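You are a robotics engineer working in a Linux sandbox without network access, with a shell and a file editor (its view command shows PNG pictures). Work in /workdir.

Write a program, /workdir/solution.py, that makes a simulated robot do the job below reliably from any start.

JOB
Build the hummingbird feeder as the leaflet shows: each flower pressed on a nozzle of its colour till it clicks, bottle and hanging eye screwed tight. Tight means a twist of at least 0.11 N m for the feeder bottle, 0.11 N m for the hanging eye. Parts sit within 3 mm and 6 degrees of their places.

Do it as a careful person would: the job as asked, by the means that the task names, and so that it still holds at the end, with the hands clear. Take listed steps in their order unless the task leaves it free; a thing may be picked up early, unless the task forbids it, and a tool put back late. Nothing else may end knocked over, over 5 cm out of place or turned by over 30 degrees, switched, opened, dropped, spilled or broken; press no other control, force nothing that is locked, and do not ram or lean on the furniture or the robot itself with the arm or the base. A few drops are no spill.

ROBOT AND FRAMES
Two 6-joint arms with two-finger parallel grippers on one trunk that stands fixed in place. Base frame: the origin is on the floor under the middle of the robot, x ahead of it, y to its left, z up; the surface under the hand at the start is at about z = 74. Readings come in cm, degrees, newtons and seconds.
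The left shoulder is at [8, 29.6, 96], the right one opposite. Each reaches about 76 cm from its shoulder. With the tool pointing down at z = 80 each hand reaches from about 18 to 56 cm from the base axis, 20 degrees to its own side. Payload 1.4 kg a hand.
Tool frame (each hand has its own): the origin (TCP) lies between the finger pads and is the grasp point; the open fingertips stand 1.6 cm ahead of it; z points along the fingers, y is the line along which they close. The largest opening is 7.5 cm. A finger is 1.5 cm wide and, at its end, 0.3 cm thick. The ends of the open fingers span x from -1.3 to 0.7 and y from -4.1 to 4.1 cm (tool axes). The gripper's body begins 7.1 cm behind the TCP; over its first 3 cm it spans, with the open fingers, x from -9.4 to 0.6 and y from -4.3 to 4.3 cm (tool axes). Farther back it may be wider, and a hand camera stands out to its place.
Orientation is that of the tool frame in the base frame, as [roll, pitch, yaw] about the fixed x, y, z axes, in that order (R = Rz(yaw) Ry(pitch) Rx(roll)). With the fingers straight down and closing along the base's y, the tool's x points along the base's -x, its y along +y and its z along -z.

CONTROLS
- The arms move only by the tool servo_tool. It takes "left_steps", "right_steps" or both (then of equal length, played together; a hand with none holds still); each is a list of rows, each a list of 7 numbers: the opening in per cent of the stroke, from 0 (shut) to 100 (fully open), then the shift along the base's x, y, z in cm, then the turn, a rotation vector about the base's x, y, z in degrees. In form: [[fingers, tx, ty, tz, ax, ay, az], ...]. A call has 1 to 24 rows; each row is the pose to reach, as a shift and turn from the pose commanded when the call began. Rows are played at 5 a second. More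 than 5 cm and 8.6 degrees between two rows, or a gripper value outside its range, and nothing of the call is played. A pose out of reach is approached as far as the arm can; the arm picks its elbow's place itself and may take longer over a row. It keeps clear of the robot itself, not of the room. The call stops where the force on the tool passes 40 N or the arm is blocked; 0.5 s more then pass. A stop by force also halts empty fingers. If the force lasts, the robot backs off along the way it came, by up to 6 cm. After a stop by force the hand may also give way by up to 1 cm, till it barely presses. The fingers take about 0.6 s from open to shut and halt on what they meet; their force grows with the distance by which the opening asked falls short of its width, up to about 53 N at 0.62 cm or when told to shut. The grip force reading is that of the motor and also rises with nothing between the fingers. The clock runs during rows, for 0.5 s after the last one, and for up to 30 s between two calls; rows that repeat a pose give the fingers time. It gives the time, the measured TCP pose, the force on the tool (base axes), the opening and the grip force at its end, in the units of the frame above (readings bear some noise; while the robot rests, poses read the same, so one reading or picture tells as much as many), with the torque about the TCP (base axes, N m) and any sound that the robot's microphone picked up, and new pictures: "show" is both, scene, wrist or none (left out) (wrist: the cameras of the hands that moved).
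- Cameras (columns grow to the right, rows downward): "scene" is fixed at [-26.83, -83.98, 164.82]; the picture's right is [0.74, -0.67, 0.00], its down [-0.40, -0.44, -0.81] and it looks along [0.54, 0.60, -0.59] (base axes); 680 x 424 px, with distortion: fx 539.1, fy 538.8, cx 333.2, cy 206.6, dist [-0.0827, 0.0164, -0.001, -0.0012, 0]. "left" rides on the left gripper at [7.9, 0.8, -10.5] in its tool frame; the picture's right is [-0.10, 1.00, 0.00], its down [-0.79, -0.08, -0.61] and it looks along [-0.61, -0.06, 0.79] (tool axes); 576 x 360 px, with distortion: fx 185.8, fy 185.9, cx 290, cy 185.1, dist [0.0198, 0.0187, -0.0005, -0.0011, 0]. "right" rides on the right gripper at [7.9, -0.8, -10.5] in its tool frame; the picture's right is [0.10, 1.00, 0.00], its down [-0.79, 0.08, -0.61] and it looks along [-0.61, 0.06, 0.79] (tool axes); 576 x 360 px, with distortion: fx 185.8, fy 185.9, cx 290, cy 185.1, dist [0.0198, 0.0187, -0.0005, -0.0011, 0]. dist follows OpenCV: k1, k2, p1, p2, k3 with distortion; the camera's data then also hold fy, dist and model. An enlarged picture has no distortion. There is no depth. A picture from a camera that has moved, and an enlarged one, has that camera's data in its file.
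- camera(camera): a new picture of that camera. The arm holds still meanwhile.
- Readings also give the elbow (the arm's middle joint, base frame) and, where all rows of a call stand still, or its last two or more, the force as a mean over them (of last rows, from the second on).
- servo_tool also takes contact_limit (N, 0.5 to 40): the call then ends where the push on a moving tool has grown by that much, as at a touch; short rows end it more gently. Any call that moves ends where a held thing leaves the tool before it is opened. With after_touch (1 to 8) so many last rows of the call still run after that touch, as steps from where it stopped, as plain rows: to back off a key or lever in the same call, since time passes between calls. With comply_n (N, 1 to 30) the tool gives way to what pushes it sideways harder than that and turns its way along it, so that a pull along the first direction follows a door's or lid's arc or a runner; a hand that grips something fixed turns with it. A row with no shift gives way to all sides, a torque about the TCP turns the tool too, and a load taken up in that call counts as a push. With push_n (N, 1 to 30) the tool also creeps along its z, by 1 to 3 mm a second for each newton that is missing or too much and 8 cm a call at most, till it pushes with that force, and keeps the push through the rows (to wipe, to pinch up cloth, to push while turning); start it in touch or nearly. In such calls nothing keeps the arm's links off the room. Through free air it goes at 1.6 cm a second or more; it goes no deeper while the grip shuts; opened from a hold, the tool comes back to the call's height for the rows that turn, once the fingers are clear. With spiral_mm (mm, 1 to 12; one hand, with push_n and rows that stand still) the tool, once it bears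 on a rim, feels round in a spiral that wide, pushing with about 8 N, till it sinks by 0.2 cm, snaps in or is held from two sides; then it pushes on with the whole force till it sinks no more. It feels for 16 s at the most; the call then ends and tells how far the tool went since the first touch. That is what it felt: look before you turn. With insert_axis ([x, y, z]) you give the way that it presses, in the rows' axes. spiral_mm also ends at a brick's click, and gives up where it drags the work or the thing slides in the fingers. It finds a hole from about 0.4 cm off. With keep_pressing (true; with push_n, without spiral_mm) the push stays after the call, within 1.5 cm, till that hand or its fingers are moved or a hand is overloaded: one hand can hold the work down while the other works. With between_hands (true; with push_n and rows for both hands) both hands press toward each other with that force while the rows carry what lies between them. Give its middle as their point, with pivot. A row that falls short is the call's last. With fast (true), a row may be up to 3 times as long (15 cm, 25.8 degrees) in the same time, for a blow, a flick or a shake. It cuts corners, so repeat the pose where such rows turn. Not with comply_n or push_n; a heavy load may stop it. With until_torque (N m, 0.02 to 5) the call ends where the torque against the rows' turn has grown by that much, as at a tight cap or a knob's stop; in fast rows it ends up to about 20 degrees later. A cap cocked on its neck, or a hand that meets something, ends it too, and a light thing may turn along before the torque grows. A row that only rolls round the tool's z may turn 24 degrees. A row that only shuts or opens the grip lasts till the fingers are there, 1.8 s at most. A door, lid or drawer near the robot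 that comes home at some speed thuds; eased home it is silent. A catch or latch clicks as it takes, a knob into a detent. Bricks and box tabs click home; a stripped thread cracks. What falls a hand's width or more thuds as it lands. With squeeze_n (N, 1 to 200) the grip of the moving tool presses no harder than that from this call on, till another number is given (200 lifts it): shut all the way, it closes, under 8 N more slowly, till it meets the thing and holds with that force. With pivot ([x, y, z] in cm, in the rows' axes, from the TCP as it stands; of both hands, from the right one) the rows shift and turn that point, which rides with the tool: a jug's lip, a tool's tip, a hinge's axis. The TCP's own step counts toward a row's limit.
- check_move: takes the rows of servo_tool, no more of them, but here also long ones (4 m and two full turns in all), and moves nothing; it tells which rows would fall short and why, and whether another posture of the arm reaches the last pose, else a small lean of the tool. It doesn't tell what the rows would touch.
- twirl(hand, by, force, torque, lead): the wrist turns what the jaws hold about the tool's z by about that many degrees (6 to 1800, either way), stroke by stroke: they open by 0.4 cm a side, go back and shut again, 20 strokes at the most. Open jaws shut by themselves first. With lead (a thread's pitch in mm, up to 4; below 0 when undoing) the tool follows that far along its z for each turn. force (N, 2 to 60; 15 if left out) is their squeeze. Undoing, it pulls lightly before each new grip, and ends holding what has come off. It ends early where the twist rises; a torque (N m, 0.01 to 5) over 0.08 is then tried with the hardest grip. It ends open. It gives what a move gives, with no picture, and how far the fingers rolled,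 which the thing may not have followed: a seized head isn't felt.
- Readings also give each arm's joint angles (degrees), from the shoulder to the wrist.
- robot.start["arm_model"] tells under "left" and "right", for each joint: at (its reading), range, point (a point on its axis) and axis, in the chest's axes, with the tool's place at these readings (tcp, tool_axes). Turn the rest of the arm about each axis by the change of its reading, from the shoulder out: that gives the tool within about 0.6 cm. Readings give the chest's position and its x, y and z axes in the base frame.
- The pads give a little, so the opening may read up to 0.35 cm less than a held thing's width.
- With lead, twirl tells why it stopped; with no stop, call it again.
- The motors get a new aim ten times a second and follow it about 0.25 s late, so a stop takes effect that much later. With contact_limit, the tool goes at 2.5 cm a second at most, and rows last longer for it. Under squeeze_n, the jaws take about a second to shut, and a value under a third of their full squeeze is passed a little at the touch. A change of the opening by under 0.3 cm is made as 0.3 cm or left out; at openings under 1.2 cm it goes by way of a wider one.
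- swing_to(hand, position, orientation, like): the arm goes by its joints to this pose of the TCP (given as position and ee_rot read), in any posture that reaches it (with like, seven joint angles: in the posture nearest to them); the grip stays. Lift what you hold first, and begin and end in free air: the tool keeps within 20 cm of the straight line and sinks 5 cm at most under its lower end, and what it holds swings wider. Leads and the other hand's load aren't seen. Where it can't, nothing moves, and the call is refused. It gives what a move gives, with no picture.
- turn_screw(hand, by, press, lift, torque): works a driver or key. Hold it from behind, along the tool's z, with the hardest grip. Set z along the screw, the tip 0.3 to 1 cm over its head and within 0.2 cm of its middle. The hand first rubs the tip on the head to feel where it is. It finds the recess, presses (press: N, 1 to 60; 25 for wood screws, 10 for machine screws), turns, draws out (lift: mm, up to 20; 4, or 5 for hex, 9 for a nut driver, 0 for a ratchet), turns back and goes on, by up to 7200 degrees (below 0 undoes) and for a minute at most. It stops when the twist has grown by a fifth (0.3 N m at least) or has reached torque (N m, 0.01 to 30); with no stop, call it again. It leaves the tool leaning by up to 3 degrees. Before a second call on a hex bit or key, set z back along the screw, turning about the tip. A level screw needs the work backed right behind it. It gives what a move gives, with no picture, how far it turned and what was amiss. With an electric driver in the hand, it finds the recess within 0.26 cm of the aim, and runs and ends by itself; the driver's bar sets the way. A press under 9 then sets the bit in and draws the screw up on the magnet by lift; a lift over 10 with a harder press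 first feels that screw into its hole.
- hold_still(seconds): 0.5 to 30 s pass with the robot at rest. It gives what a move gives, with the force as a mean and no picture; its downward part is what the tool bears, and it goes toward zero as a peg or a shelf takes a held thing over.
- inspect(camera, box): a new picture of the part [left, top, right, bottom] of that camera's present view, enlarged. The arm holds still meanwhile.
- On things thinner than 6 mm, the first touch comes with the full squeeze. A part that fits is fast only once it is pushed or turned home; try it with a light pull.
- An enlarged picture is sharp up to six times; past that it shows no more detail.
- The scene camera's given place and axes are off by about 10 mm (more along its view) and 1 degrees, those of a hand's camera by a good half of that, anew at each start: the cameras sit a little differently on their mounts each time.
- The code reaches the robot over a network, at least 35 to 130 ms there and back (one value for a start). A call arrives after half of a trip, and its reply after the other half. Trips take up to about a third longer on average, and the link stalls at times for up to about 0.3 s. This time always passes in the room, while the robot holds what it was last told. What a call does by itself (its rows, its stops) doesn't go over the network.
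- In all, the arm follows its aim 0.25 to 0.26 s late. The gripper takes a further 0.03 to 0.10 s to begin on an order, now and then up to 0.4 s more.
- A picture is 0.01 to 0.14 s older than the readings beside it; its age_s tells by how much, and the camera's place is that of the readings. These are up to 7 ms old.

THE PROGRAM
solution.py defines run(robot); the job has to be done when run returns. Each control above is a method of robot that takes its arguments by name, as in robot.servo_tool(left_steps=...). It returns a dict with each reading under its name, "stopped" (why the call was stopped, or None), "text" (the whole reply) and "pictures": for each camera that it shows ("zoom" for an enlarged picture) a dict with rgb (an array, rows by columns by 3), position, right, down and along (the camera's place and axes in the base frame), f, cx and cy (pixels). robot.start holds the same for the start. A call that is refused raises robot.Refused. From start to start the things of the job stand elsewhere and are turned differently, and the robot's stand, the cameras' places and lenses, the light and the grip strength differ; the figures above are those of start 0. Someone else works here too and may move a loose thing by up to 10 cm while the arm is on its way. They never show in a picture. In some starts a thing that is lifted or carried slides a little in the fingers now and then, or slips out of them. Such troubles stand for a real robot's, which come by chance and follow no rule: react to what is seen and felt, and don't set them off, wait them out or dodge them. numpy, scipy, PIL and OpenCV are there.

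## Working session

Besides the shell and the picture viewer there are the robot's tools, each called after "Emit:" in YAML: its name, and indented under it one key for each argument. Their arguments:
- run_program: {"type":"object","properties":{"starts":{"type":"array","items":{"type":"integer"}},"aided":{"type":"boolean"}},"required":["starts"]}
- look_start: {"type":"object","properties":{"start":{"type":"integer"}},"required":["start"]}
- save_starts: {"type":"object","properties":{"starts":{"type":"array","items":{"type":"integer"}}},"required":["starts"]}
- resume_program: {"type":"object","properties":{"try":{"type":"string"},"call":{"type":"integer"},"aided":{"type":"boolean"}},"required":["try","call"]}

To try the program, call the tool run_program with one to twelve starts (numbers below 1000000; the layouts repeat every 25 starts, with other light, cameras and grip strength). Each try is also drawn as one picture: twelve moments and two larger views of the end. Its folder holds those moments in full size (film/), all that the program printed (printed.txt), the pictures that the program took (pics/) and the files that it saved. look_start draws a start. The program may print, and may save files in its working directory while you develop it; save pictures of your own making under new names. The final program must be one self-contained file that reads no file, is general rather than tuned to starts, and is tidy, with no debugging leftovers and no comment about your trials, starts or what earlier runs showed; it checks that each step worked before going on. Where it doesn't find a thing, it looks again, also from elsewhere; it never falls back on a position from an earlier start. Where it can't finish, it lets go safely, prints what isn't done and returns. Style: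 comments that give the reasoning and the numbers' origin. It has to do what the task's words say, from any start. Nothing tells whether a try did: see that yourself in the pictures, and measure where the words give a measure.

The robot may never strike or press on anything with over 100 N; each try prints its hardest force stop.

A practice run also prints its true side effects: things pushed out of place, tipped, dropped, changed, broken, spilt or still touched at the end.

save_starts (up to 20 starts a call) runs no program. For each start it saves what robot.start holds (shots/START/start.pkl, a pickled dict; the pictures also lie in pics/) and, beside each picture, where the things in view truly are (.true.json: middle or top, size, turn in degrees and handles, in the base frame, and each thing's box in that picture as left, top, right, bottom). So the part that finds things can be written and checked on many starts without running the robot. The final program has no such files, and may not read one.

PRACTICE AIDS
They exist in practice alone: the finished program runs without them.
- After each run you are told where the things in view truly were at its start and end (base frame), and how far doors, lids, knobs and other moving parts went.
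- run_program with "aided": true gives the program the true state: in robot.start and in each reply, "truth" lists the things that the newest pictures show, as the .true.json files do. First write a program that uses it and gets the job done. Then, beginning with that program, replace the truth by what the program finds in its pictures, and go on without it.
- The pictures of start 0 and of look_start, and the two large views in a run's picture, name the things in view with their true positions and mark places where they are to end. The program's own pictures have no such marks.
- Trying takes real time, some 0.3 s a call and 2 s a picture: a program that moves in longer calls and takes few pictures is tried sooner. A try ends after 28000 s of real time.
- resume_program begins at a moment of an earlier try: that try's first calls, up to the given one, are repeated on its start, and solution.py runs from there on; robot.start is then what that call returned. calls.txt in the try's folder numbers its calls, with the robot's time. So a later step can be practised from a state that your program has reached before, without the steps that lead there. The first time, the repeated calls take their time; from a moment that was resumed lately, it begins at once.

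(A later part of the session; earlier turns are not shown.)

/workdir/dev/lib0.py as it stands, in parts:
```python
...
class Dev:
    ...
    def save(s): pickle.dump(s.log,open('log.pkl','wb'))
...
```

View /workdir/pics/a.png

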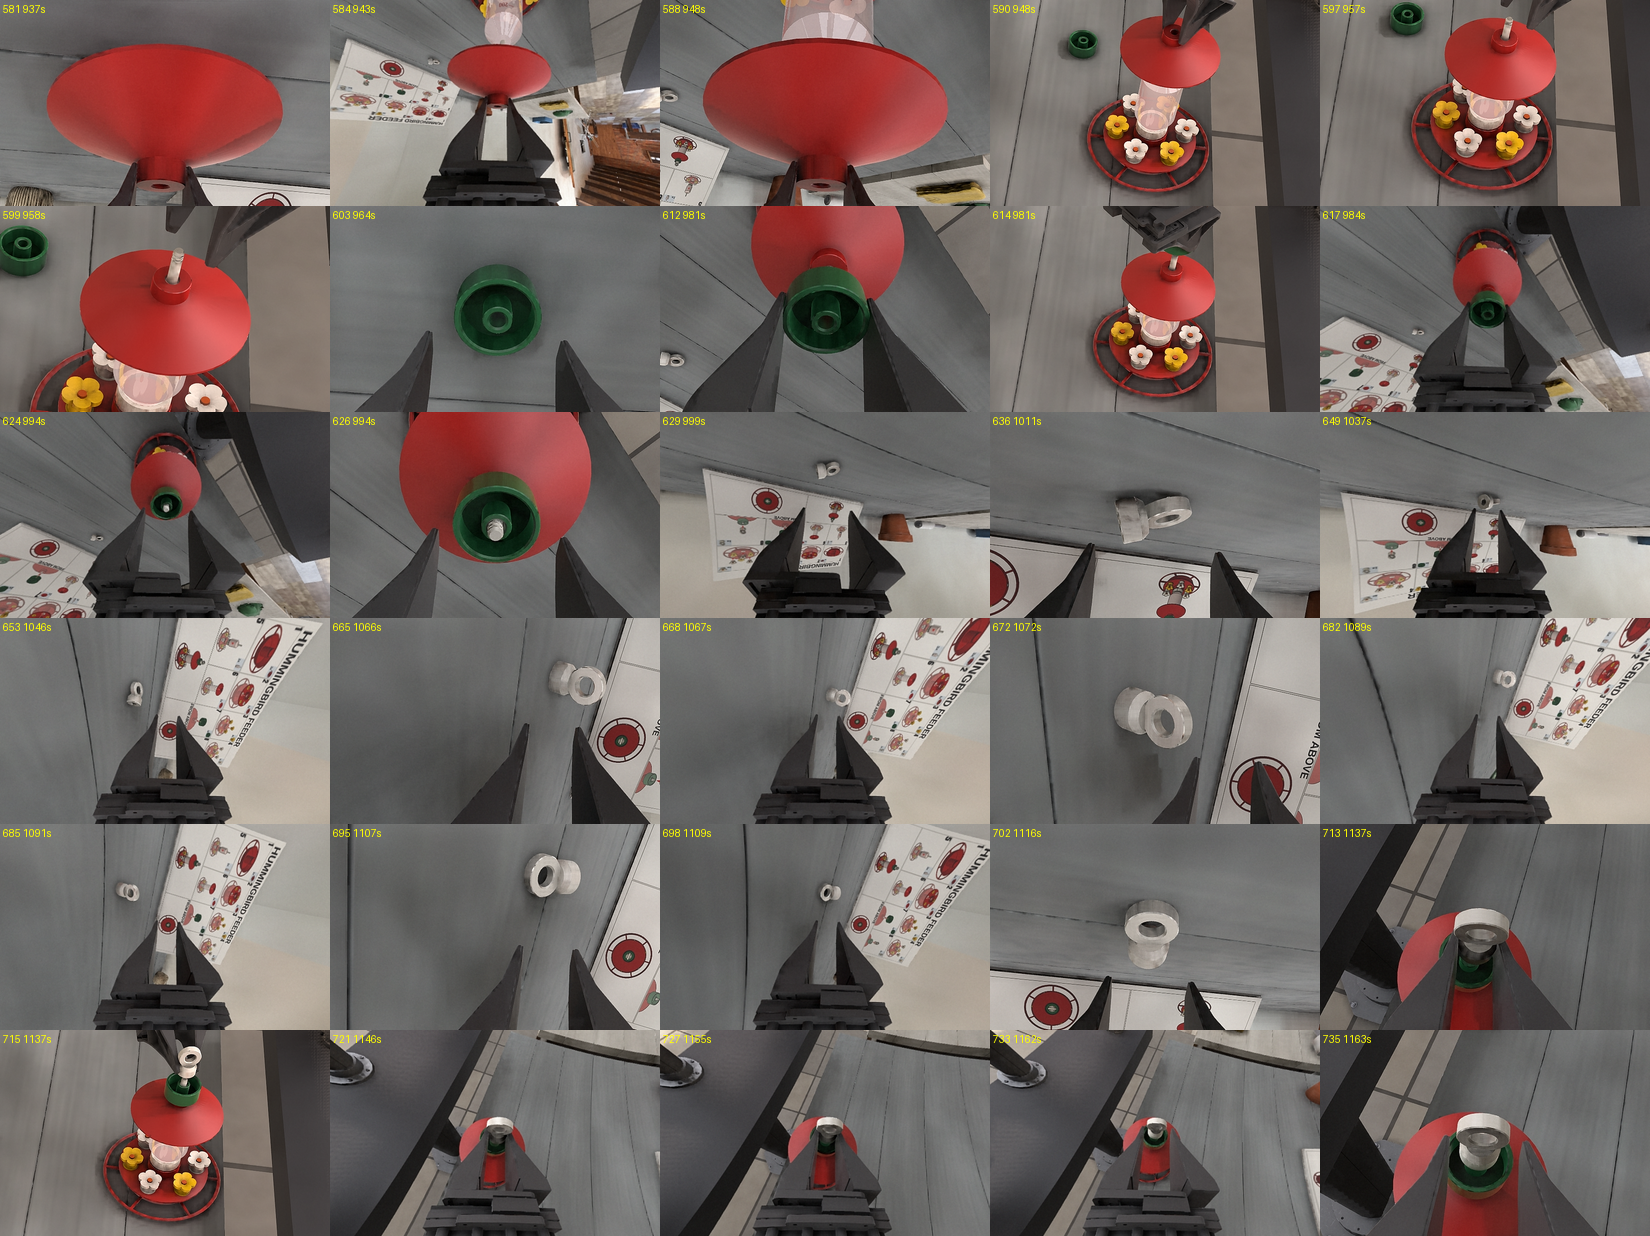

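View /workdir/pics/b.png

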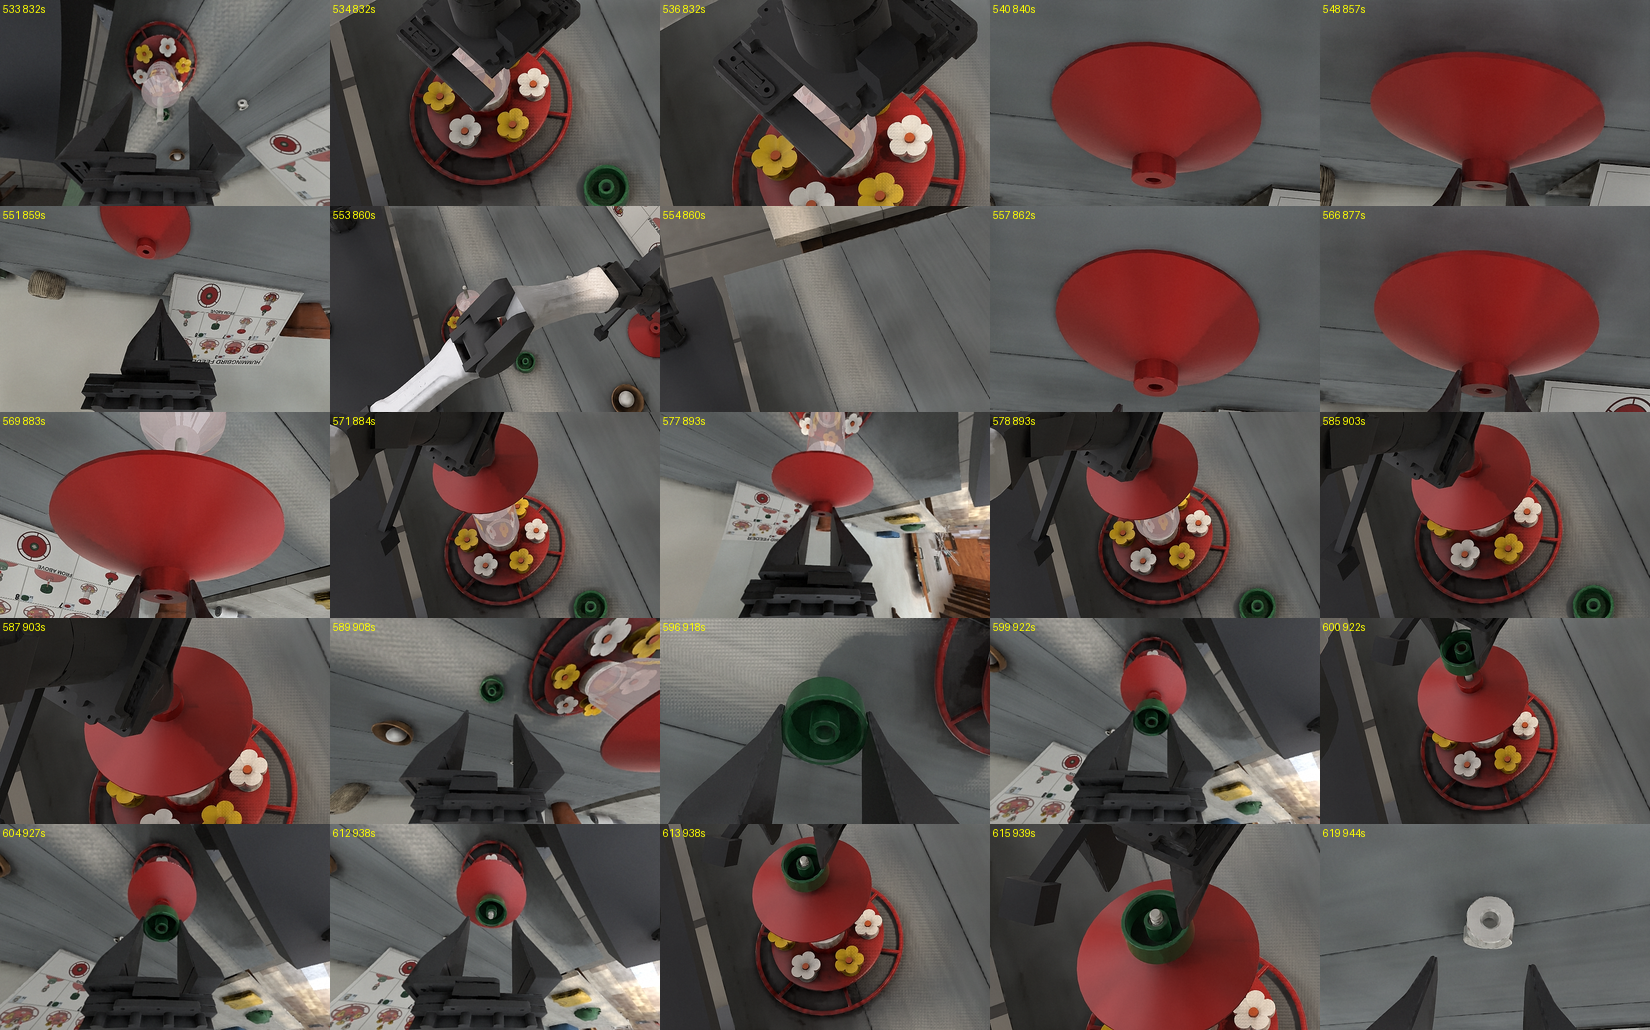

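Emit:
run_program:
  starts: [611,612,613,614,615,616,617,618,619,620,622,623]

```text
start 611: the program ran to its end; ended at 1300 s after 812 calls; force stops 1, the hardest at 224 N; side effects: none; picture: runs/065_start611/film.png
truly, at the start (base frame, cm): feeder basin middle [38.1, -2.0, 76.7], turned 98.0 degrees; feeder cover middle [59.1, -5.6, 74.9], turned -139.0 degrees; rain hood middle [69.1, -41.7, 75.7], turned 175.0 degrees; ant cup middle [51.8, -40.9, 75.0], turned -108.0 degrees; yellow feeder flower middle [48.9, 29.3, 75.0], turned 145.0 degrees; white feeder flower middle [37.8, 34.1, 75.0], turned -48.0 degrees; yellow feeder flower middle [61.3, 18.7, 75.0], turned 61.0 degrees; white feeder flower middle [58.1, 25.1, 75.0], turned -35.0 degrees; yellow feeder flower middle [41.6, 18.7, 75.0], turned -102.0 degrees; white feeder flower middle [60.3, 9.6, 75.0], turned 97.0 degrees; feeder bottle middle [48.7, -25.6, 76.8], turned 10.0 degrees; hanging eye middle [42.7, -16.6, 74.9], turned -151.0 degrees; table football ball middle [55.3, -53.2, 76.3], turned 115.0 degrees; small wooden dish middle [55.8, -53.3, 75.4], turned -54.0 degrees
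truly, at the end (base frame, cm): feeder basin middle [30.6, -9.6, 76.7], turned 48.0 degrees; feeder cover middle [30.6, -9.6, 77.5], turned -53.0 degrees; rain hood middle [30.5, -9.7, 90.5], turned 5.0 degrees; ant cup middle [30.5, -9.7, 93.2], turned 106.0 degrees; yellow feeder flower middle [33.5, -13.5, 78.0], turned 117.0 degrees; white feeder flower middle [35.4, -9.0, 78.0], turned 143.0 degrees; yellow feeder flower middle [25.7, -10.2, 78.0], turned -57.0 degrees; white feeder flower middle [27.6, -5.7, 78.0], turned 83.0 degrees; yellow feeder flower middle [32.5, -5.1, 78.0], turned 180.0 degrees; white feeder flower middle [28.7, -14.1, 78.0], turned 27.0 degrees; feeder bottle middle [30.6, -9.6, 86.7], turned 41.0 degrees; hanging eye middle [30.6, -9.6, 96.2], turned -69.0 degrees
The bottle is tight, at 0.20 N m.
hanging eye: the hanging eye is not on the feeder
hanging eye: the right hand was stopped: stopped in row 3 (right hand): the force on the tool passed its limit at 224 N (the readings are from after the stop); the commanded pose is now the measured one
hanging eye: the hanging eye is not where it was
The hanging eye is tight, at 0.22 N m.
The feeder is built.

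start 612: the program ran to its end; ended at 1208 s after 764 calls; force stops 0; side effects: none; picture: runs/065_start612/film.png
truly, at the start (base frame, cm): feeder basin middle [57.8, -4.5, 76.7], turned 115.0 degrees; feeder cover middle [40.5, 23.5, 74.9], turned 76.0 degrees; rain hood middle [60.6, -26.9, 75.7], turned 105.0 degrees; ant cup middle [44.6, -20.5, 75.0], turned 18.0 degrees; yellow feeder flower middle [41.2, 37.7, 75.0], turned -88.0 degrees; white feeder flower middle [56.9, 14.0, 75.0], turned -174.0 degrees; yellow feeder flower middle [41.1, -2.9, 75.0], turned 178.0 degrees; white feeder flower middle [66.5, 22.4, 75.0], turned 130.0 degrees; yellow feeder flower middle [65.5, 42.7, 75.0], turned 81.0 degrees; white feeder flower middle [52.9, 33.5, 75.0], turned 5.0 degrees; feeder bottle middle [43.5, -49.7, 76.8], turned 135.0 degrees; hanging eye middle [45.9, -31.2, 74.9], turned 42.0 degrees
truly, at the end (base frame, cm): feeder basin middle [30.5, -8.9, 76.7], turned 31.0 degrees; feeder cover middle [30.5, -8.9, 77.5], turned -53.0 degrees; rain hood middle [30.6, -8.9, 90.5], turned 85.0 degrees; ant cup middle [30.6, -8.9, 93.2], turned -173.0 degrees; yellow feeder flower middle [32.4, -4.4, 78.0], turned 139.0 degrees; white feeder flower middle [28.6, -13.5, 78.0], turned 70.0 degrees; yellow feeder flower middle [25.6, -9.6, 78.0], turned 130.0 degrees; white feeder flower middle [27.5, -5.0, 78.0], turned 7.0 degrees; yellow feeder flower middle [33.4, -12.8, 78.0], turned 45.0 degrees; white feeder flower middle [35.3, -8.3, 78.0], turned -145.0 degrees; feeder bottle middle [30.5, -8.9, 86.7], turned 107.0 degrees; hanging eye middle [30.5, -8.9, 96.2], turned -69.0 degrees
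basin: the basin is not where it was
The bottle is tight, at 0.20 N m.
The hanging eye is tight, at 0.21 N m.
The feeder is built.

start 613: the program ran to its end; ended at 1293 s after 771 calls; force stops 0; side effects: none; picture: runs/065_start613/film.png
truly, at the start (base frame, cm): feeder basin middle [44.9, -8.9, 76.7], turned -8.0 degrees; feeder cover middle [36.0, 17.2, 74.9], turned -67.0 degrees; rain hood middle [57.4, -30.5, 75.7], turned -12.0 degrees; ant cup middle [39.9, -45.0, 75.0], turned -122.0 degrees; yellow feeder flower middle [46.8, 30.2, 75.0], turned 168.0 degrees; white feeder flower middle [66.2, 22.3, 75.0], turned -131.0 degrees; yellow feeder flower middle [58.3, 18.7, 75.0], turned 16.0 degrees; white feeder flower middle [52.4, 14.9, 75.0], turned 173.0 degrees; yellow feeder flower middle [50.7, 20.3, 75.0], turned -26.0 degrees; white feeder flower middle [48.2, 43.0, 75.0], turned -179.0 degrees; feeder bottle middle [63.1, 2.1, 76.8], turned 69.0 degrees; hanging eye middle [43.0, -23.7, 74.9], turned -165.0 degrees; table football ball middle [50.2, -51.5, 76.3], turned 90.0 degrees; small wooden dish middle [50.5, -51.8, 75.4], turned -79.0 degrees
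truly, at the end (base frame, cm): feeder basin middle [30.9, -9.7, 76.7], turned -141.0 degrees; feeder cover middle [30.9, -9.7, 77.5], turned 108.0 degrees; rain hood middle [30.9, -9.7, 90.5], turned 114.0 degrees; ant cup middle [30.9, -9.8, 93.2], turned 18.0 degrees; yellow feeder flower middle [35.7, -10.8, 78.0], turned 9.0 degrees; white feeder flower middle [34.2, -6.1, 78.0], turned 72.0 degrees; yellow feeder flower middle [29.4, -5.1, 78.0], turned 54.0 degrees; white feeder flower middle [26.1, -8.7, 78.0], turned 20.0 degrees; yellow feeder flower middle [27.6, -13.4, 78.0], turned -176.0 degrees; white feeder flower middle [32.4, -14.4, 78.0], turned 69.0 degrees; feeder bottle middle [30.9, -9.7, 86.7], turned 107.0 degrees; hanging eye middle [30.9, -9.7, 96.2], turned -69.0 degrees
The bottle is tight, at 0.23 N m.
hanging eye: the hanging eye is not on the feeder
The hanging eye is tight, at 0.26 N m.
The feeder is built.

start 614: the program ran to its end; ended at 1092 s after 678 calls; force stops 0; side effects: none; picture: runs/065_start614/film.png
truly, at the start (base frame, cm): feeder basin middle [43.4, -3.4, 76.7], turned 84.0 degrees; feeder cover middle [45.1, 38.5, 74.9], turned 167.0 degrees; rain hood middle [63.7, -19.4, 75.7], turned 8.0 degrees; ant cup middle [42.5, -34.5, 75.0], turned -129.0 degrees; yellow feeder flower middle [27.1, 15.2, 75.0], turned -46.0 degrees; white feeder flower middle [73.0, 18.5, 75.0], turned -28.0 degrees; yellow feeder flower middle [53.3, 11.3, 75.0], turned -115.0 degrees; white feeder flower middle [61.2, 39.6, 75.0], turned 158.0 degrees; yellow feeder flower middle [45.4, 23.7, 75.0], turned -167.0 degrees; white feeder flower middle [58.0, 3.0, 75.0], turned -150.0 degrees; feeder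 bottle middle [44.6, -19.5, 76.8], turned -171.0 degrees; hanging eye middle [35.9, -51.2, 74.9], turned 137.0 degrees; table football ball middle [55.1, -47.4, 76.3], turned 85.0 degrees; small wooden dish middle [55.4, -47.7, 75.4], turned -83.0 degrees
truly, at the end (base frame, cm): feeder basin middle [31.6, -9.4, 76.7], turned 143.0 degrees; feeder cover middle [31.7, -9.4, 77.5], turned 61.0 degrees; rain hood middle [31.6, -9.4, 90.5], turned -145.0 degrees; ant cup middle [31.6, -9.4, 93.2], turned 99.0 degrees; yellow feeder flower middle [34.0, -5.1, 78.0], turned -54.0 degrees; white feeder flower middle [29.3, -13.7, 78.0], turned -82.0 degrees; yellow feeder flower middle [34.2, -13.6, 78.0], turned -163.0 degrees; white feeder flower middle [36.6, -9.3, 78.0], turned 100.0 degrees; yellow feeder flower middle [26.8, -9.5, 78.0], turned -156.0 degrees; white feeder flower middle [29.1, -5.2, 78.0], turned -87.0 degrees; feeder bottle middle [31.6, -9.4, 86.7], turned 128.0 degrees; hanging eye middle [31.6, -9.4, 96.2], turned -66.0 degrees
The bottle is tight, at 0.22 N m.
The hanging eye is tight, at 0.23 N m.
The feeder is built.

start 615: the program ran to its end; ended at 1808 s after 862 calls; force stops 0; side effects: none; picture: runs/065_start615/film.png
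truly, at the start (base frame, cm): feeder basin middle [47.7, -26.2, 76.7], turned 87.0 degrees; feeder cover middle [29.0, -15.9, 74.9], turned -7.0 degrees; rain hood middle [48.2, -44.9, 75.7], turned -176.0 degrees; ant cup middle [35.5, -59.9, 75.0], turned -125.0 degrees; yellow feeder flower middle [49.1, 12.2, 75.0], turned 157.0 degrees; white feeder flower middle [55.0, 15.9, 75.0], turned 133.0 degrees; yellow feeder flower middle [33.5, 11.3, 75.0], turned 45.0 degrees; white feeder flower middle [70.0, 10.2, 75.0], turned -136.0 degrees; yellow feeder flower middle [48.7, -1.7, 75.0], turned -173.0 degrees; white feeder flower middle [54.6, -13.4, 75.0], turned -113.0 degrees; feeder bottle middle [30.9, -40.4, 76.8], turned 3.0 degrees; hanging eye middle [67.6, -45.2, 74.9], turned -61.0 degrees; table football ball middle [52.0, -59.6, 76.3], turned 43.0 degrees
truly, at the end (base frame, cm): feeder basin middle [29.2, -6.6, 76.7], turned 36.0 degrees; feeder cover middle [29.2, -6.6, 77.5], turned -94.0 degrees; rain hood middle [29.2, -6.7, 90.5], turned 93.0 degrees; ant cup middle [29.2, -6.6, 93.2], turned 22.0 degrees; yellow feeder flower middle [28.9, -11.5, 78.0], turned 57.0 degrees; white feeder flower middle [33.3, -9.3, 78.0], turned -34.0 degrees; yellow feeder flower middle [33.6, -4.4, 78.0], turned -77.0 degrees; white feeder flower middle [29.5, -1.7, 78.0], turned 109.0 degrees; yellow feeder flower middle [25.1, -3.9, 78.0], turned -152.0 degrees; white feeder flower middle [24.8, -8.7, 78.0], turned -40.0 degrees; feeder bottle middle [29.2, -6.6, 86.7], turned -3.0 degrees; hanging eye middle [29.2, -6.6, 96.2], turned -62.0 degrees
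white flower 3: the white flower did not stay where it was set down
white flower 3: the white flower is not where it was
white flower 3: the white flower cannot be brought to its place as it is held
white flower 3: the white flower did not stay where it was set down
bottle: the bottle has left the right hand
The bottle is tight, at 0.20 N m.
The hanging eye is tight, at 0.21 N m.
The feeder is built.

start 616: the program ran to its end; ended at 1173 s after 715 calls; force stops 0; side effects: none; picture: runs/065_start616/film.png
truly, at the start (base frame, cm): feeder basin middle [50.5, -11.0, 76.7], turned -90.0 degrees; feeder cover middle [53.1, 9.4, 74.9], turned 5.0 degrees; rain hood middle [63.1, -37.3, 75.7], turned 92.0 degrees; ant cup middle [29.8, -18.7, 75.0], turned -81.0 degrees; yellow feeder flower middle [67.5, 7.4, 75.0], turned -166.0 degrees; white feeder flower middle [64.1, -7.8, 75.0], turned 123.0 degrees; yellow feeder flower middle [41.9, 6.5, 75.0], turned -75.0 degrees; white feeder flower middle [55.3, 33.2, 75.0], turned 92.0 degrees; yellow feeder flower middle [70.5, 15.4, 75.0], turned -106.0 degrees; white feeder flower middle [44.6, 21.0, 75.0], turned 84.0 degrees; feeder bottle middle [51.3, -26.2, 76.8], turned -38.0 degrees; hanging eye middle [39.2, -26.3, 74.9], turned -104.0 degrees
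truly, at the end (base frame, cm): feeder basin middle [28.1, -5.2, 76.7], turned 116.0 degrees; feeder cover middle [28.0, -5.3, 77.5], turned -29.0 degrees; rain hood middle [28.0, -5.2, 90.5], turned -142.0 degrees; ant cup middle [28.1, -5.3, 93.2], turned 76.0 degrees; yellow feeder flower middle [23.9, -7.8, 78.0], turned 64.0 degrees; white feeder flower middle [32.2, -2.7, 78.0], turned 10.0 degrees; yellow feeder flower middle [32.3, -7.6, 78.0], turned 142.0 degrees; white feeder flower middle [23.7, -2.9, 78.0], turned -98.0 degrees; yellow feeder flower middle [27.9, -0.4, 78.0], turned 145.0 degrees; white feeder flower middle [28.2, -10.2, 78.0], turned -19.0 degrees; feeder bottle middle [28.1, -5.2, 86.7], turned 176.0 degrees; hanging eye middle [28.1, -5.2, 96.2], turned 124.0 degrees
The bottle is tight, at 0.16 N m.
The hanging eye is tight, at 0.23 N m.
The feeder is built.

start 617: the program ran to its end; ended at 1103 s after 699 calls; force stops 0; side effects: none; picture: runs/065_start617/film.png
truly, at the start (base frame, cm): feeder basin middle [61.2, -4.6, 76.7], turned 114.0 degrees; feeder cover middle [63.9, 16.1, 74.9], turned -94.0 degrees; rain hood middle [65.6, -31.1, 75.7], turned -109.0 degrees; ant cup middle [40.2, -30.2, 75.0], turned -166.0 degrees; yellow feeder flower middle [28.8, 18.2, 75.0], turned -78.0 degrees; white feeder flower middle [47.4, 14.7, 75.0], turned 15.0 degrees; yellow feeder flower middle [44.1, 22.1, 75.0], turned -140.0 degrees; white feeder flower middle [54.7, 39.7, 75.0], turned -117.0 degrees; yellow feeder flower middle [39.9, 30.7, 75.0], turned 19.0 degrees; white feeder flower middle [52.8, 13.9, 75.0], turned -9.0 degrees; feeder bottle middle [44.8, -20.8, 76.8], turned 177.0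 degrees; hanging eye middle [45.3, -9.0, 74.9], turned -108.0 degrees
truly, at the end (base frame, cm): feeder basin middle [30.8, -6.9, 76.7], turned -146.0 degrees; feeder cover middle [30.8, -7.0, 77.5], turned -47.0 degrees; rain hood middle [30.9, -7.0, 90.5], turned 28.0 degrees; ant cup middle [30.8, -6.9, 93.2], turned 21.0 degrees; yellow feeder flower middle [26.0, -8.0, 78.0], turned -3.0 degrees; white feeder flower middle [27.5, -3.4, 78.0], turned 128.0 degrees; yellow feeder flower middle [32.3, -2.3, 78.0], turned -43.0 degrees; white feeder flower middle [35.6, -5.9, 78.0], turned -103.0 degrees; yellow feeder flower middle [34.1, -10.6, 78.0], turned 32.0 degrees; white feeder flower middle [29.4, -11.6, 78.0], turned -42.0 degrees; feeder bottle middle [30.8, -6.9, 86.7], turned -130.0 degrees; hanging eye middle [30.8, -6.9, 96.2], turned -57.0 degrees
The bottle is tight, at 0.24 N m.
The hanging eye is tight, at 0.23 N m.
The feeder is built.

start 618: the program ran to its end; ended at 1372 s after 803 calls; force stops 0; side effects: none; picture: runs/065_start618/film.png
truly, at the start (base frame, cm): feeder basin middle [43.1, -5.8, 76.7], turned 114.0 degrees; feeder cover middle [54.8, 16.6, 74.9], turned -2.0 degrees; rain hood middle [62.4, -30.2, 75.7], turned -114.0 degrees; ant cup middle [48.1, -22.4, 75.0], turned -68.0 degrees; yellow feeder flower middle [67.1, 5.1, 75.0], turned -66.0 degrees; white feeder flower middle [68.5, 31.8, 75.0], turned -144.0 degrees; yellow feeder flower middle [44.4, 20.5, 75.0], turned -102.0 degrees; white feeder flower middle [50.7, 40.4, 75.0], turned 15.0 degrees; yellow feeder flower middle [66.7, 17.2, 75.0], turned -180.0 degrees; white feeder flower middle [34.0, 25.3, 75.0],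 turned 69.0 degrees; feeder bottle middle [63.2, -8.3, 76.8], turned -106.0 degrees; hanging eye middle [45.0, -50.9, 74.9], turned -118.0 degrees; table football ball middle [63.5, -45.3, 76.3], turned 49.0 degrees; small wooden dish middle [63.6, -45.7, 75.4], turned -119.0 degrees
truly, at the end (base frame, cm): feeder basin middle [31.7, -10.1, 76.7], turned 39.0 degrees; feeder cover middle [31.7, -10.1, 77.5], turned 124.0 degrees; rain hood middle [31.7, -10.1, 90.5], turned 39.0 degrees; ant cup middle [31.7, -10.1, 93.2], turned 55.0 degrees; yellow feeder flower middle [29.5, -14.5, 78.0], turned -180.0 degrees; white feeder flower middle [26.8, -10.4, 78.0], turned 76.0 degrees; yellow feeder flower middle [36.6, -9.8, 78.0], turned 137.0 degrees; white feeder flower middle [33.9, -5.7, 78.0], turned -148.0 degrees; yellow feeder flower middle [29.0, -6.0, 78.0], turned -13.0 degrees; white feeder flower middle [34.4, -14.2, 78.0], turned -27.0 degrees; feeder bottle middle [31.7, -10.1, 86.7], turned 73.0 degrees; hanging eye middle [31.7, -10.1, 96.2], turned -69.0 degrees
The bottle is tight, at 0.23 N m.
The hanging eye is tight, at 0.22 N m.
The feeder is built.

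start 619: the program ran to its end; ended at 1210 s after 746 calls; force stops 0; side effects: none; picture: runs/065_start619/film.png
truly, at the start (base frame, cm): feeder basin middle [49.6, -15.1, 76.7], turned -92.0 degrees; feeder cover middle [34.0, 3.6, 74.9], turned -15.0 degrees; rain hood middle [59.3, -43.6, 75.7], turned 167.0 degrees; ant cup middle [37.6, -42.0, 75.0], turned -153.0 degrees; yellow feeder flower middle [59.5, 19.5, 75.0], turned 15.0 degrees; white feeder flower middle [64.7, -4.0, 75.0], turned -13.0 degrees; yellow feeder flower middle [53.6, 26.2, 75.0], turned -38.0 degrees; white feeder flower middle [44.7, 22.5, 75.0], turned -64.0 degrees; yellow feeder flower middle [33.7, 20.4, 75.0], turned -93.0 degrees; white feeder flower middle [70.8, -6.1, 75.0], turned 131.0 degrees; feeder bottle middle [67.4, -23.7, 76.8], turned -132.0 degrees; hanging eye middle [37.1, -21.2, 74.9], turned -169.0 degrees; table football ball middle [47.5, -57.9, 76.3], turned 75.0 degrees; small wooden dish middle [47.7, -58.3, 75.4], turned -94.0 degrees
truly, at the end (base frame, cm): feeder basin middle [30.6, -7.7, 76.7], turned -4.0 degrees; feeder cover middle [30.7, -7.7, 77.5], turned 59.0 degrees; rain hood middle [30.6, -7.7, 90.5], turned 103.0 degrees; ant cup middle [30.6, -7.7, 93.2], turned 93.0 degrees; yellow feeder flower middle [33.2, -3.5, 78.0], turned 45.0 degrees; white feeder flower middle [35.6, -7.8, 78.0], turned 5.0 degrees; yellow feeder flower middle [33.1, -12.0, 78.0], turned -54.0 degrees; white feeder flower middle [28.3, -3.4, 78.0], turned 42.0 degrees; yellow feeder flower middle [25.8, -7.6, 78.0], turned -69.0 degrees; white feeder flower middle [28.2, -11.9, 78.0], turned 159.0 degrees; feeder bottle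 middle [30.6, -7.7, 86.7], turned -140.0 degrees; hanging eye middle [30.6, -7.7, 96.2], turned -68.0 degrees
The bottle is tight, at 0.20 N m.
hanging eye: the hanging eye is not where it was
The hanging eye is tight, at 0.17 N m.
The feeder is built.

start 620: the program ran to its end; ended at 1263 s after 796 calls; force stops 0; side effects: none; picture: runs/065_start620/film.png
truly, at the start (base frame, cm): feeder basin middle [34.1, 4.5, 76.7], turned -11.0 degrees; feeder cover middle [60.5, 3.6, 74.9], turned 152.0 degrees; rain hood middle [63.9, -15.9, 75.7], turned 3.0 degrees; ant cup middle [38.4, -31.7, 75.0], turned 163.0 degrees; yellow feeder flower middle [38.3, 43.9, 75.0], turned -5.0 degrees; white feeder flower middle [49.1, 24.7, 75.0], turned -131.0 degrees; yellow feeder flower middle [55.5, 21.9, 75.0], turned -17.0 degrees; white feeder flower middle [67.7, 26.7, 75.0], turned -148.0 degrees; yellow feeder flower middle [42.9, 27.4, 75.0], turned -65.0 degrees; white feeder flower middle [66.1, 19.4, 75.0], turned -60.0 degrees; feeder bottle middle [49.3, -29.0, 76.8], turned 70.0 degrees; hanging eye middle [50.1, -10.1, 74.9], turned 83.0 degrees; table football ball middle [56.7, -36.6, 76.3], turned 79.0 degrees; small wooden dish middle [57.0, -37.0, 75.4], turned -90.0 degrees
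truly, at the end (base frame, cm): feeder basin middle [32.2, -10.4, 76.7], turned -68.0 degrees; feeder cover middle [32.2, -10.4, 77.5], turned 114.0 degrees; rain hood middle [32.2, -10.4, 90.5], turned -146.0 degrees; ant cup middle [32.2, -10.4, 93.2], turned 22.0 degrees; yellow feeder flower middle [30.2, -6.0, 78.0], turned -109.0 degrees; white feeder flower middle [35.1, -6.5, 78.0], turned 148.0 degrees; yellow feeder flower middle [29.3, -14.4, 78.0], turned 130.0 degrees; white feeder flower middle [27.3, -9.9, 78.0], turned 128.0 degrees; yellow feeder flower middle [37.1, -10.9, 78.0], turned -61.0 degrees; white feeder flower middle [34.2, -14.9, 78.0], turned -131.0 degrees; feeder bottle middle [32.2, -10.4, 86.7], turned 28.0 degrees; hanging eye middle [32.2, -10.4, 96.2], turned -76.0 degrees
The bottle is tight, at 0.15 N m.
The hanging eye is tight, at 0.20 N m.
The feeder is built.

start 622: the program ran to its end; ended at 1147 s after 694 calls; force stops 0; side effects: none; picture: runs/065_start622/film.png
truly, at the start (base frame, cm): feeder basin middle [43.8, -6.9, 76.7], turned -92.0 degrees; feeder cover middle [35.0, 17.5, 74.9], turned 68.0 degrees; rain hood middle [64.9, -6.0, 75.7], turned 34.0 degrees; ant cup middle [25.2, -19.4, 75.0], turned -23.0 degrees; yellow feeder flower middle [59.3, 45.6, 75.0], turned 54.0 degrees; white feeder flower middle [45.5, 35.1, 75.0], turned 59.0 degrees; yellow feeder flower middle [47.0, 23.1, 75.0], turned -86.0 degrees; white feeder flower middle [50.1, 46.2, 75.0], turned 32.0 degrees; yellow feeder flower middle [67.2, 30.0, 75.0], turned -43.0 degrees; white feeder flower middle [39.9, 43.4, 75.0], turned 168.0 degrees; feeder bottle middle [66.1, 12.9, 76.8], turned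 -120.0 degrees; hanging eye middle [67.2, -18.9, 74.9], turned 24.0 degrees
truly, at the end (base frame, cm): feeder basin middle [31.9, -8.2, 76.7], turned -131.0 degrees; feeder cover middle [31.9, -8.2, 77.5], turned -10.0 degrees; rain hood middle [31.9, -8.2, 90.5], turned 161.0 degrees; ant cup middle [31.9, -8.2, 93.2], turned 114.0 degrees; yellow feeder flower middle [28.8, -12.0, 78.0], turned -72.0 degrees; white feeder flower middle [27.1, -7.4, 78.0], turned -110.0 degrees; yellow feeder flower middle [30.2, -3.6, 78.0], turned -177.0 degrees; white feeder flower middle [33.6, -12.8, 78.0], turned 8.0 degrees; yellow feeder flower middle [36.7, -9.1, 78.0], turned -85.0 degrees; white feeder flower middle [35.1, -4.5, 78.0], turned 41.0 degrees; feeder bottle middle [31.9, -8.2, 86.7], turned -162.0 degrees; hanging eye middle [31.9, -8.2, 96.2], turned -64.0 degrees
The bottle is tight, at 0.22 N m.
hanging eye: the hanging eye cannot be brought to its place as it is held
The hanging eye is tight, at 0.21 N m.
The feeder is built.

start 623: the program ran to its end; ended at 1208 s after 695 calls; force stops 0; side effects: none; picture: runs/065_start623/film.png
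truly, at the start (base frame, cm): feeder basin middle [40.7, -9.9, 76.7], turned -8.0 degrees; feeder cover middle [38.2, 24.1, 74.9], turned 159.0 degrees; rain hood middle [61.9, 0.2, 75.7], turned -106.0 degrees; ant cup middle [50.9, -27.7, 75.0], turned -90.0 degrees; yellow feeder flower middle [65.5, 14.7, 75.0], turned 159.0 degrees; white feeder flower middle [58.5, 39.5, 75.0], turned 127.0 degrees; yellow feeder flower middle [56.7, 18.6, 75.0], turned -97.0 degrees; white feeder flower middle [46.7, 3.5, 75.0], turned -103.0 degrees; yellow feeder flower middle [71.0, 12.3, 75.0], turned 97.0 degrees; white feeder flower middle [62.5, 22.2, 75.0], turned -84.0 degrees; feeder bottle middle [63.7, -29.1, 76.8], turned 46.0 degrees; hanging eye middle [29.0, -33.0, 74.9], turned 46.0 degrees
truly, at the end (base frame, cm): feeder basin middle [30.6, -10.5, 76.7], turned -16.0 degrees; feeder cover middle [30.6, -10.5, 77.5], turned 54.0 degrees; rain hood middle [30.5, -10.5, 90.5], turned 38.0 degrees; ant cup middle [30.6, -10.4, 93.2], turned -175.0 degrees; yellow feeder flower middle [25.8, -10.0, 78.0], turned 85.0 degrees; white feeder flower middle [35.5, -11.0, 78.0], turned -6.0 degrees; yellow feeder flower middle [33.5, -6.5, 78.0], turned 75.0 degrees; white feeder flower middle [27.8, -14.4, 78.0], turned -160.0 degrees; yellow feeder flower middle [32.6, -14.9, 78.0], turned 24.0 degrees; white feeder flower middle [28.6, -6.0, 78.0], turned -160.0 degrees; feeder bottle middle [30.6, -10.5, 86.7], turned 178.0 degrees; hanging eye middle [30.6, -10.5, 96.2], turned -70.0 degrees
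The bottle is tight, at 0.22 N m.
The hanging eye is tight, at 0.23 N m.
The feeder is built.
```

```bash
cd /workdir; cat > dev/sh.py <<'E'
from PIL import Image,ImageDraw
import glob,sys
def sheet(run,n0,n1,out,cols=5,w=330,maxn=30):
    calls=[(int(l.split()[0]),float(l.split()[1]),l.split()[-1]) for l in open(f'/workdir/runs/{run}/calls.txt') if l.split()[-1] in('inspect','camera')]
    fs=[f for f in sorted(glob.glob(f'/workdir/runs/{run}/pics/*.png'),key=lambda f:int(f.split('/')[-1].split('_')[0])) if '/000_' not in f]
    sel=[(c,fs[i-len(calls)]) for i,c in enumerate(calls) if n0<=c[0]<=n1]
    print(run,len(sel))
    sel=[sel[int(k*len(sel)/min(maxn,len(sel)))] for k in range(min(maxn,len(sel)))]
    h=w*5//8; W=Image.new('RGB',(w*cols,h*((len(sel)+cols-1)//cols)))
    for i,(c,f) in enumerate(sel):
        im=Image.open(f).convert('RGB').resize((w,h),Image.LANCZOS); ImageDraw.Draw(im).text((3,3),f'{c[0]} {c[1]:.0f}s',fill=(255,255,0)); W.paste(im,(w*(i%cols),h*(i//cols)))
    W.save(out)
if __name__=='__main__': sheet(sys.argv[1],int(sys.argv[2]),int(sys.argv[3]),'/workdir/pics/'+sys.argv[4],*map(int,sys.argv[5:]))
E
python3 dev/sh.py 065_start611 545 690 a.png 6 280 42
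```

```text
065_start611 55
```

View /workdir/pics/a.png

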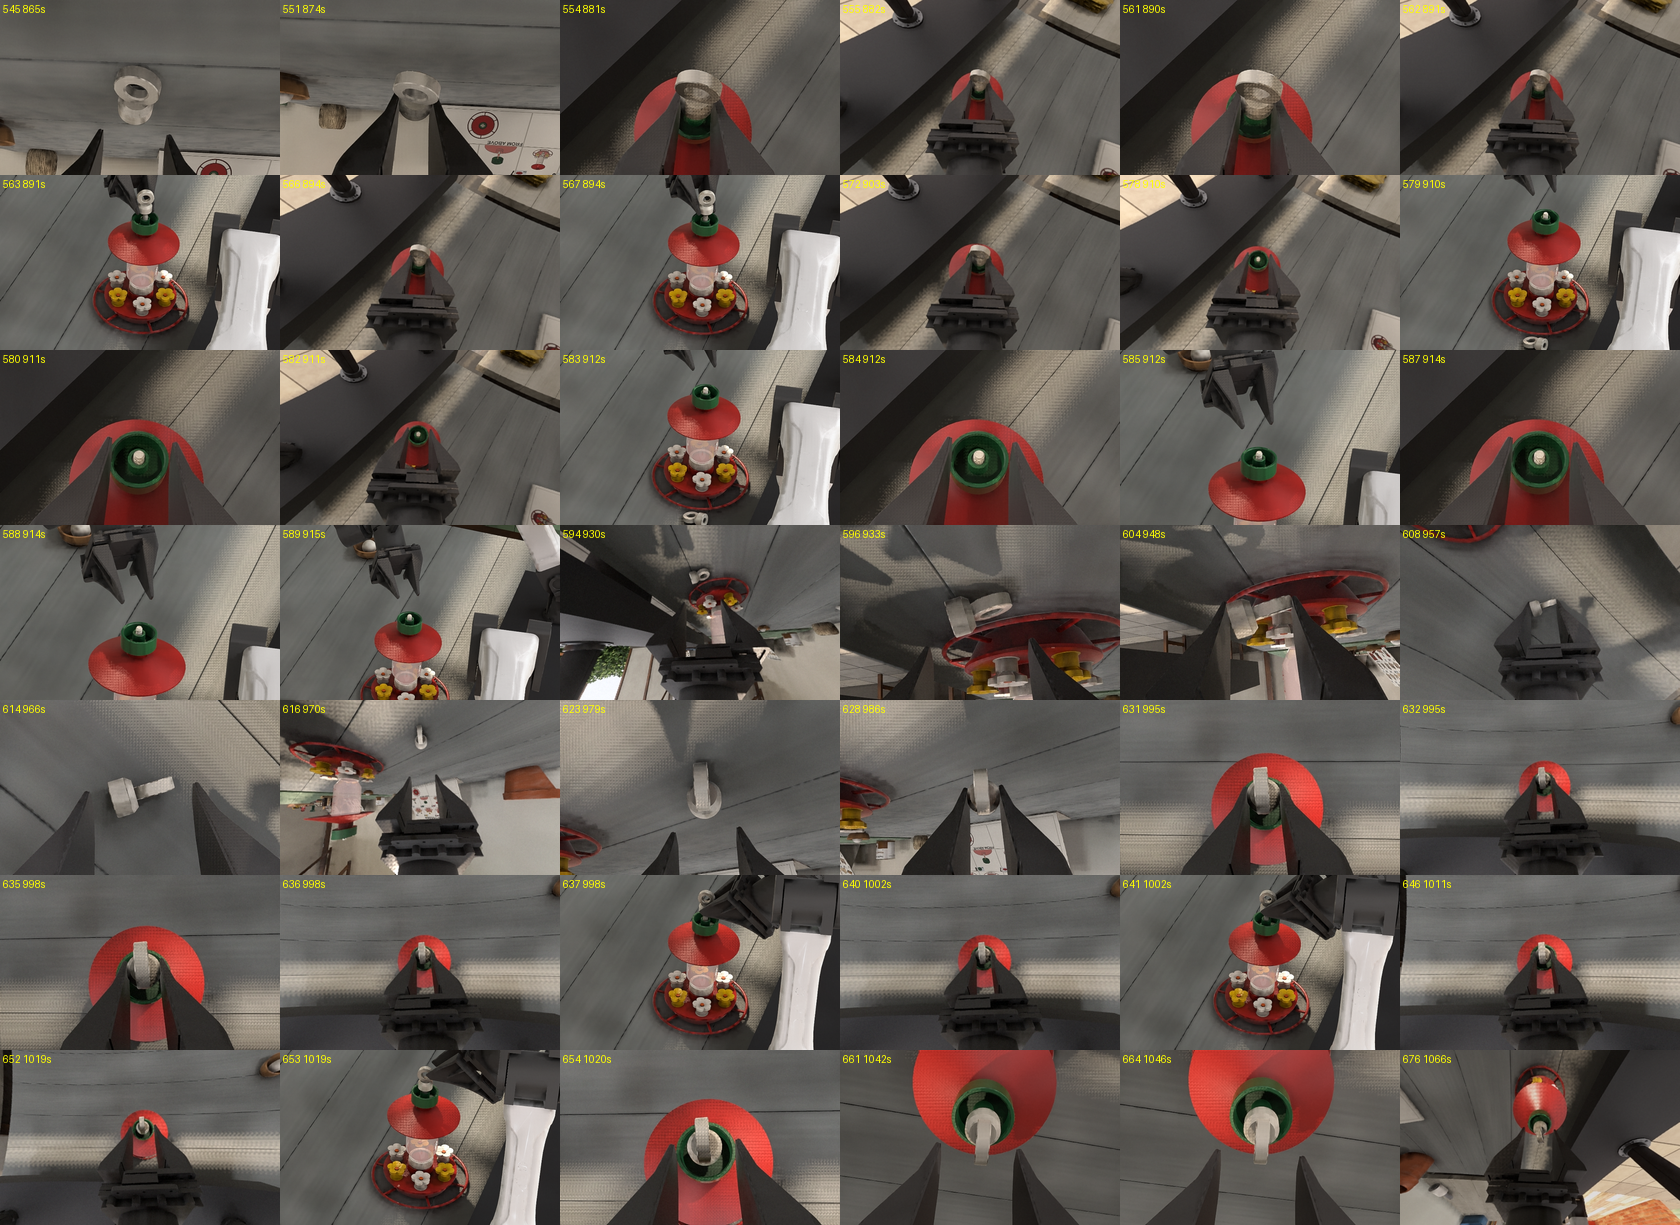

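```bash
cd /workdir; sed -n 652,812p runs/065_start611/calls.txt | awk '{printf "%s:%s%s ", $1,$2,($4=="servo_tool"?"":substr($4,1,1))}'; echo; python3 dev/sh.py 065_start611 655 812 a.png 6 280 42
```

```text
652:1019.0c 653:1019.1i 654:1019.7i 655:1019.9i 656:1025.6 657:1031.0 658:1032.1 659:1037.8 660:1041.6 661:1041.7i 662:1043.7 663:1045.5 664:1045.5i 665:1047.3 666:1049.1 667:1051.3 668:1054.2 669:1055.5 670:1057.7 671:1059.7 672:1060.6 673:1062.0 674:1063.3 675:1066.1 676:1066.2c 677:1068.6 678:1070.4 679:1072.9 680:1074.1 681:1076.3 682:1078.7 683:1080.6 684:1083.2 685:1084.5 686:1085.5 687:1086.9 688:1088.2 689:1091.0 690:1091.1c 691:1093.5 692:1095.3 693:1097.0 694:1098.8 695:1100.4 696:1102.9 697:1104.3 698:1106.5 699:1109.0 700:1111.2 701:1114.0 702:1115.3 703:1116.3 704:1117.7 705:1119.0 706:1121.8 707:1121.9c 708:1124.4 709:1125.9 710:1128.5 711:1129.9 712:1132.1 713:1134.7 714:1136.9 715:1139.7 716:1140.6 717:1141.6 718:1142.9 719:1144.3 720:1147.1 721:1147.1c 722:1149.6 723:1151.3 724:1154.5 725:1155.9 726:1158.1 727:1160.2 728:1162.2 729:1164.6 730:1166.0 731:1166.9 732:1168.3 733:1169.6 734:1172.4 735:1172.5c 736:1175.0 737:1176.8 738:1179.3 739:1180.5 740:1182.7 741:1184.8 742:1187.0 743:1189.4 744:1190.8 745:1191.7 746:1193.1 747:1194.4 748:1197.2 749:1197.3c 750:1199.7 751:1201.5 752:1204.0 753:1205.2 754:1207.5 755:1209.9 756:1212.0 757:1214.6 758:1216.0 759:1217.0 760:1218.3 761:1219.7 762:1222.4 763:1222.5c 764:1225.0 765:1226.7 766:1228.5 767:1230.1 768:1232.6 769:1234.4 770:1236.6 771:1238.7 772:1239.8 773:1240.8 774:1242.2 775:1243.1 776:1244.5 777:1246.0 778:1246.1c 779:1248.1 780:1248.2i 781:1249.5 782:1249.5c 783:1249.9c 784:1253.0 785:1253.1i 786:1255.2 787:1256.9 788:1259.1 789:1261.5 790:1266.8 791:1271.4 792:1272.4 793:1273.7 794:1275.1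 795:1276.0 796:1276.1c 797:1278.4 798:1279.9 799:1282.5 800:1284.1 801:1286.2 802:1288.4 803:1289.5 804:1290.9 805:1292.3 806:1293.7 807:1293.7c 808:1293.8i 809:1294.4i 810:1294.5i 811:1299.7 812:1299.7i 
065_start611 21
```

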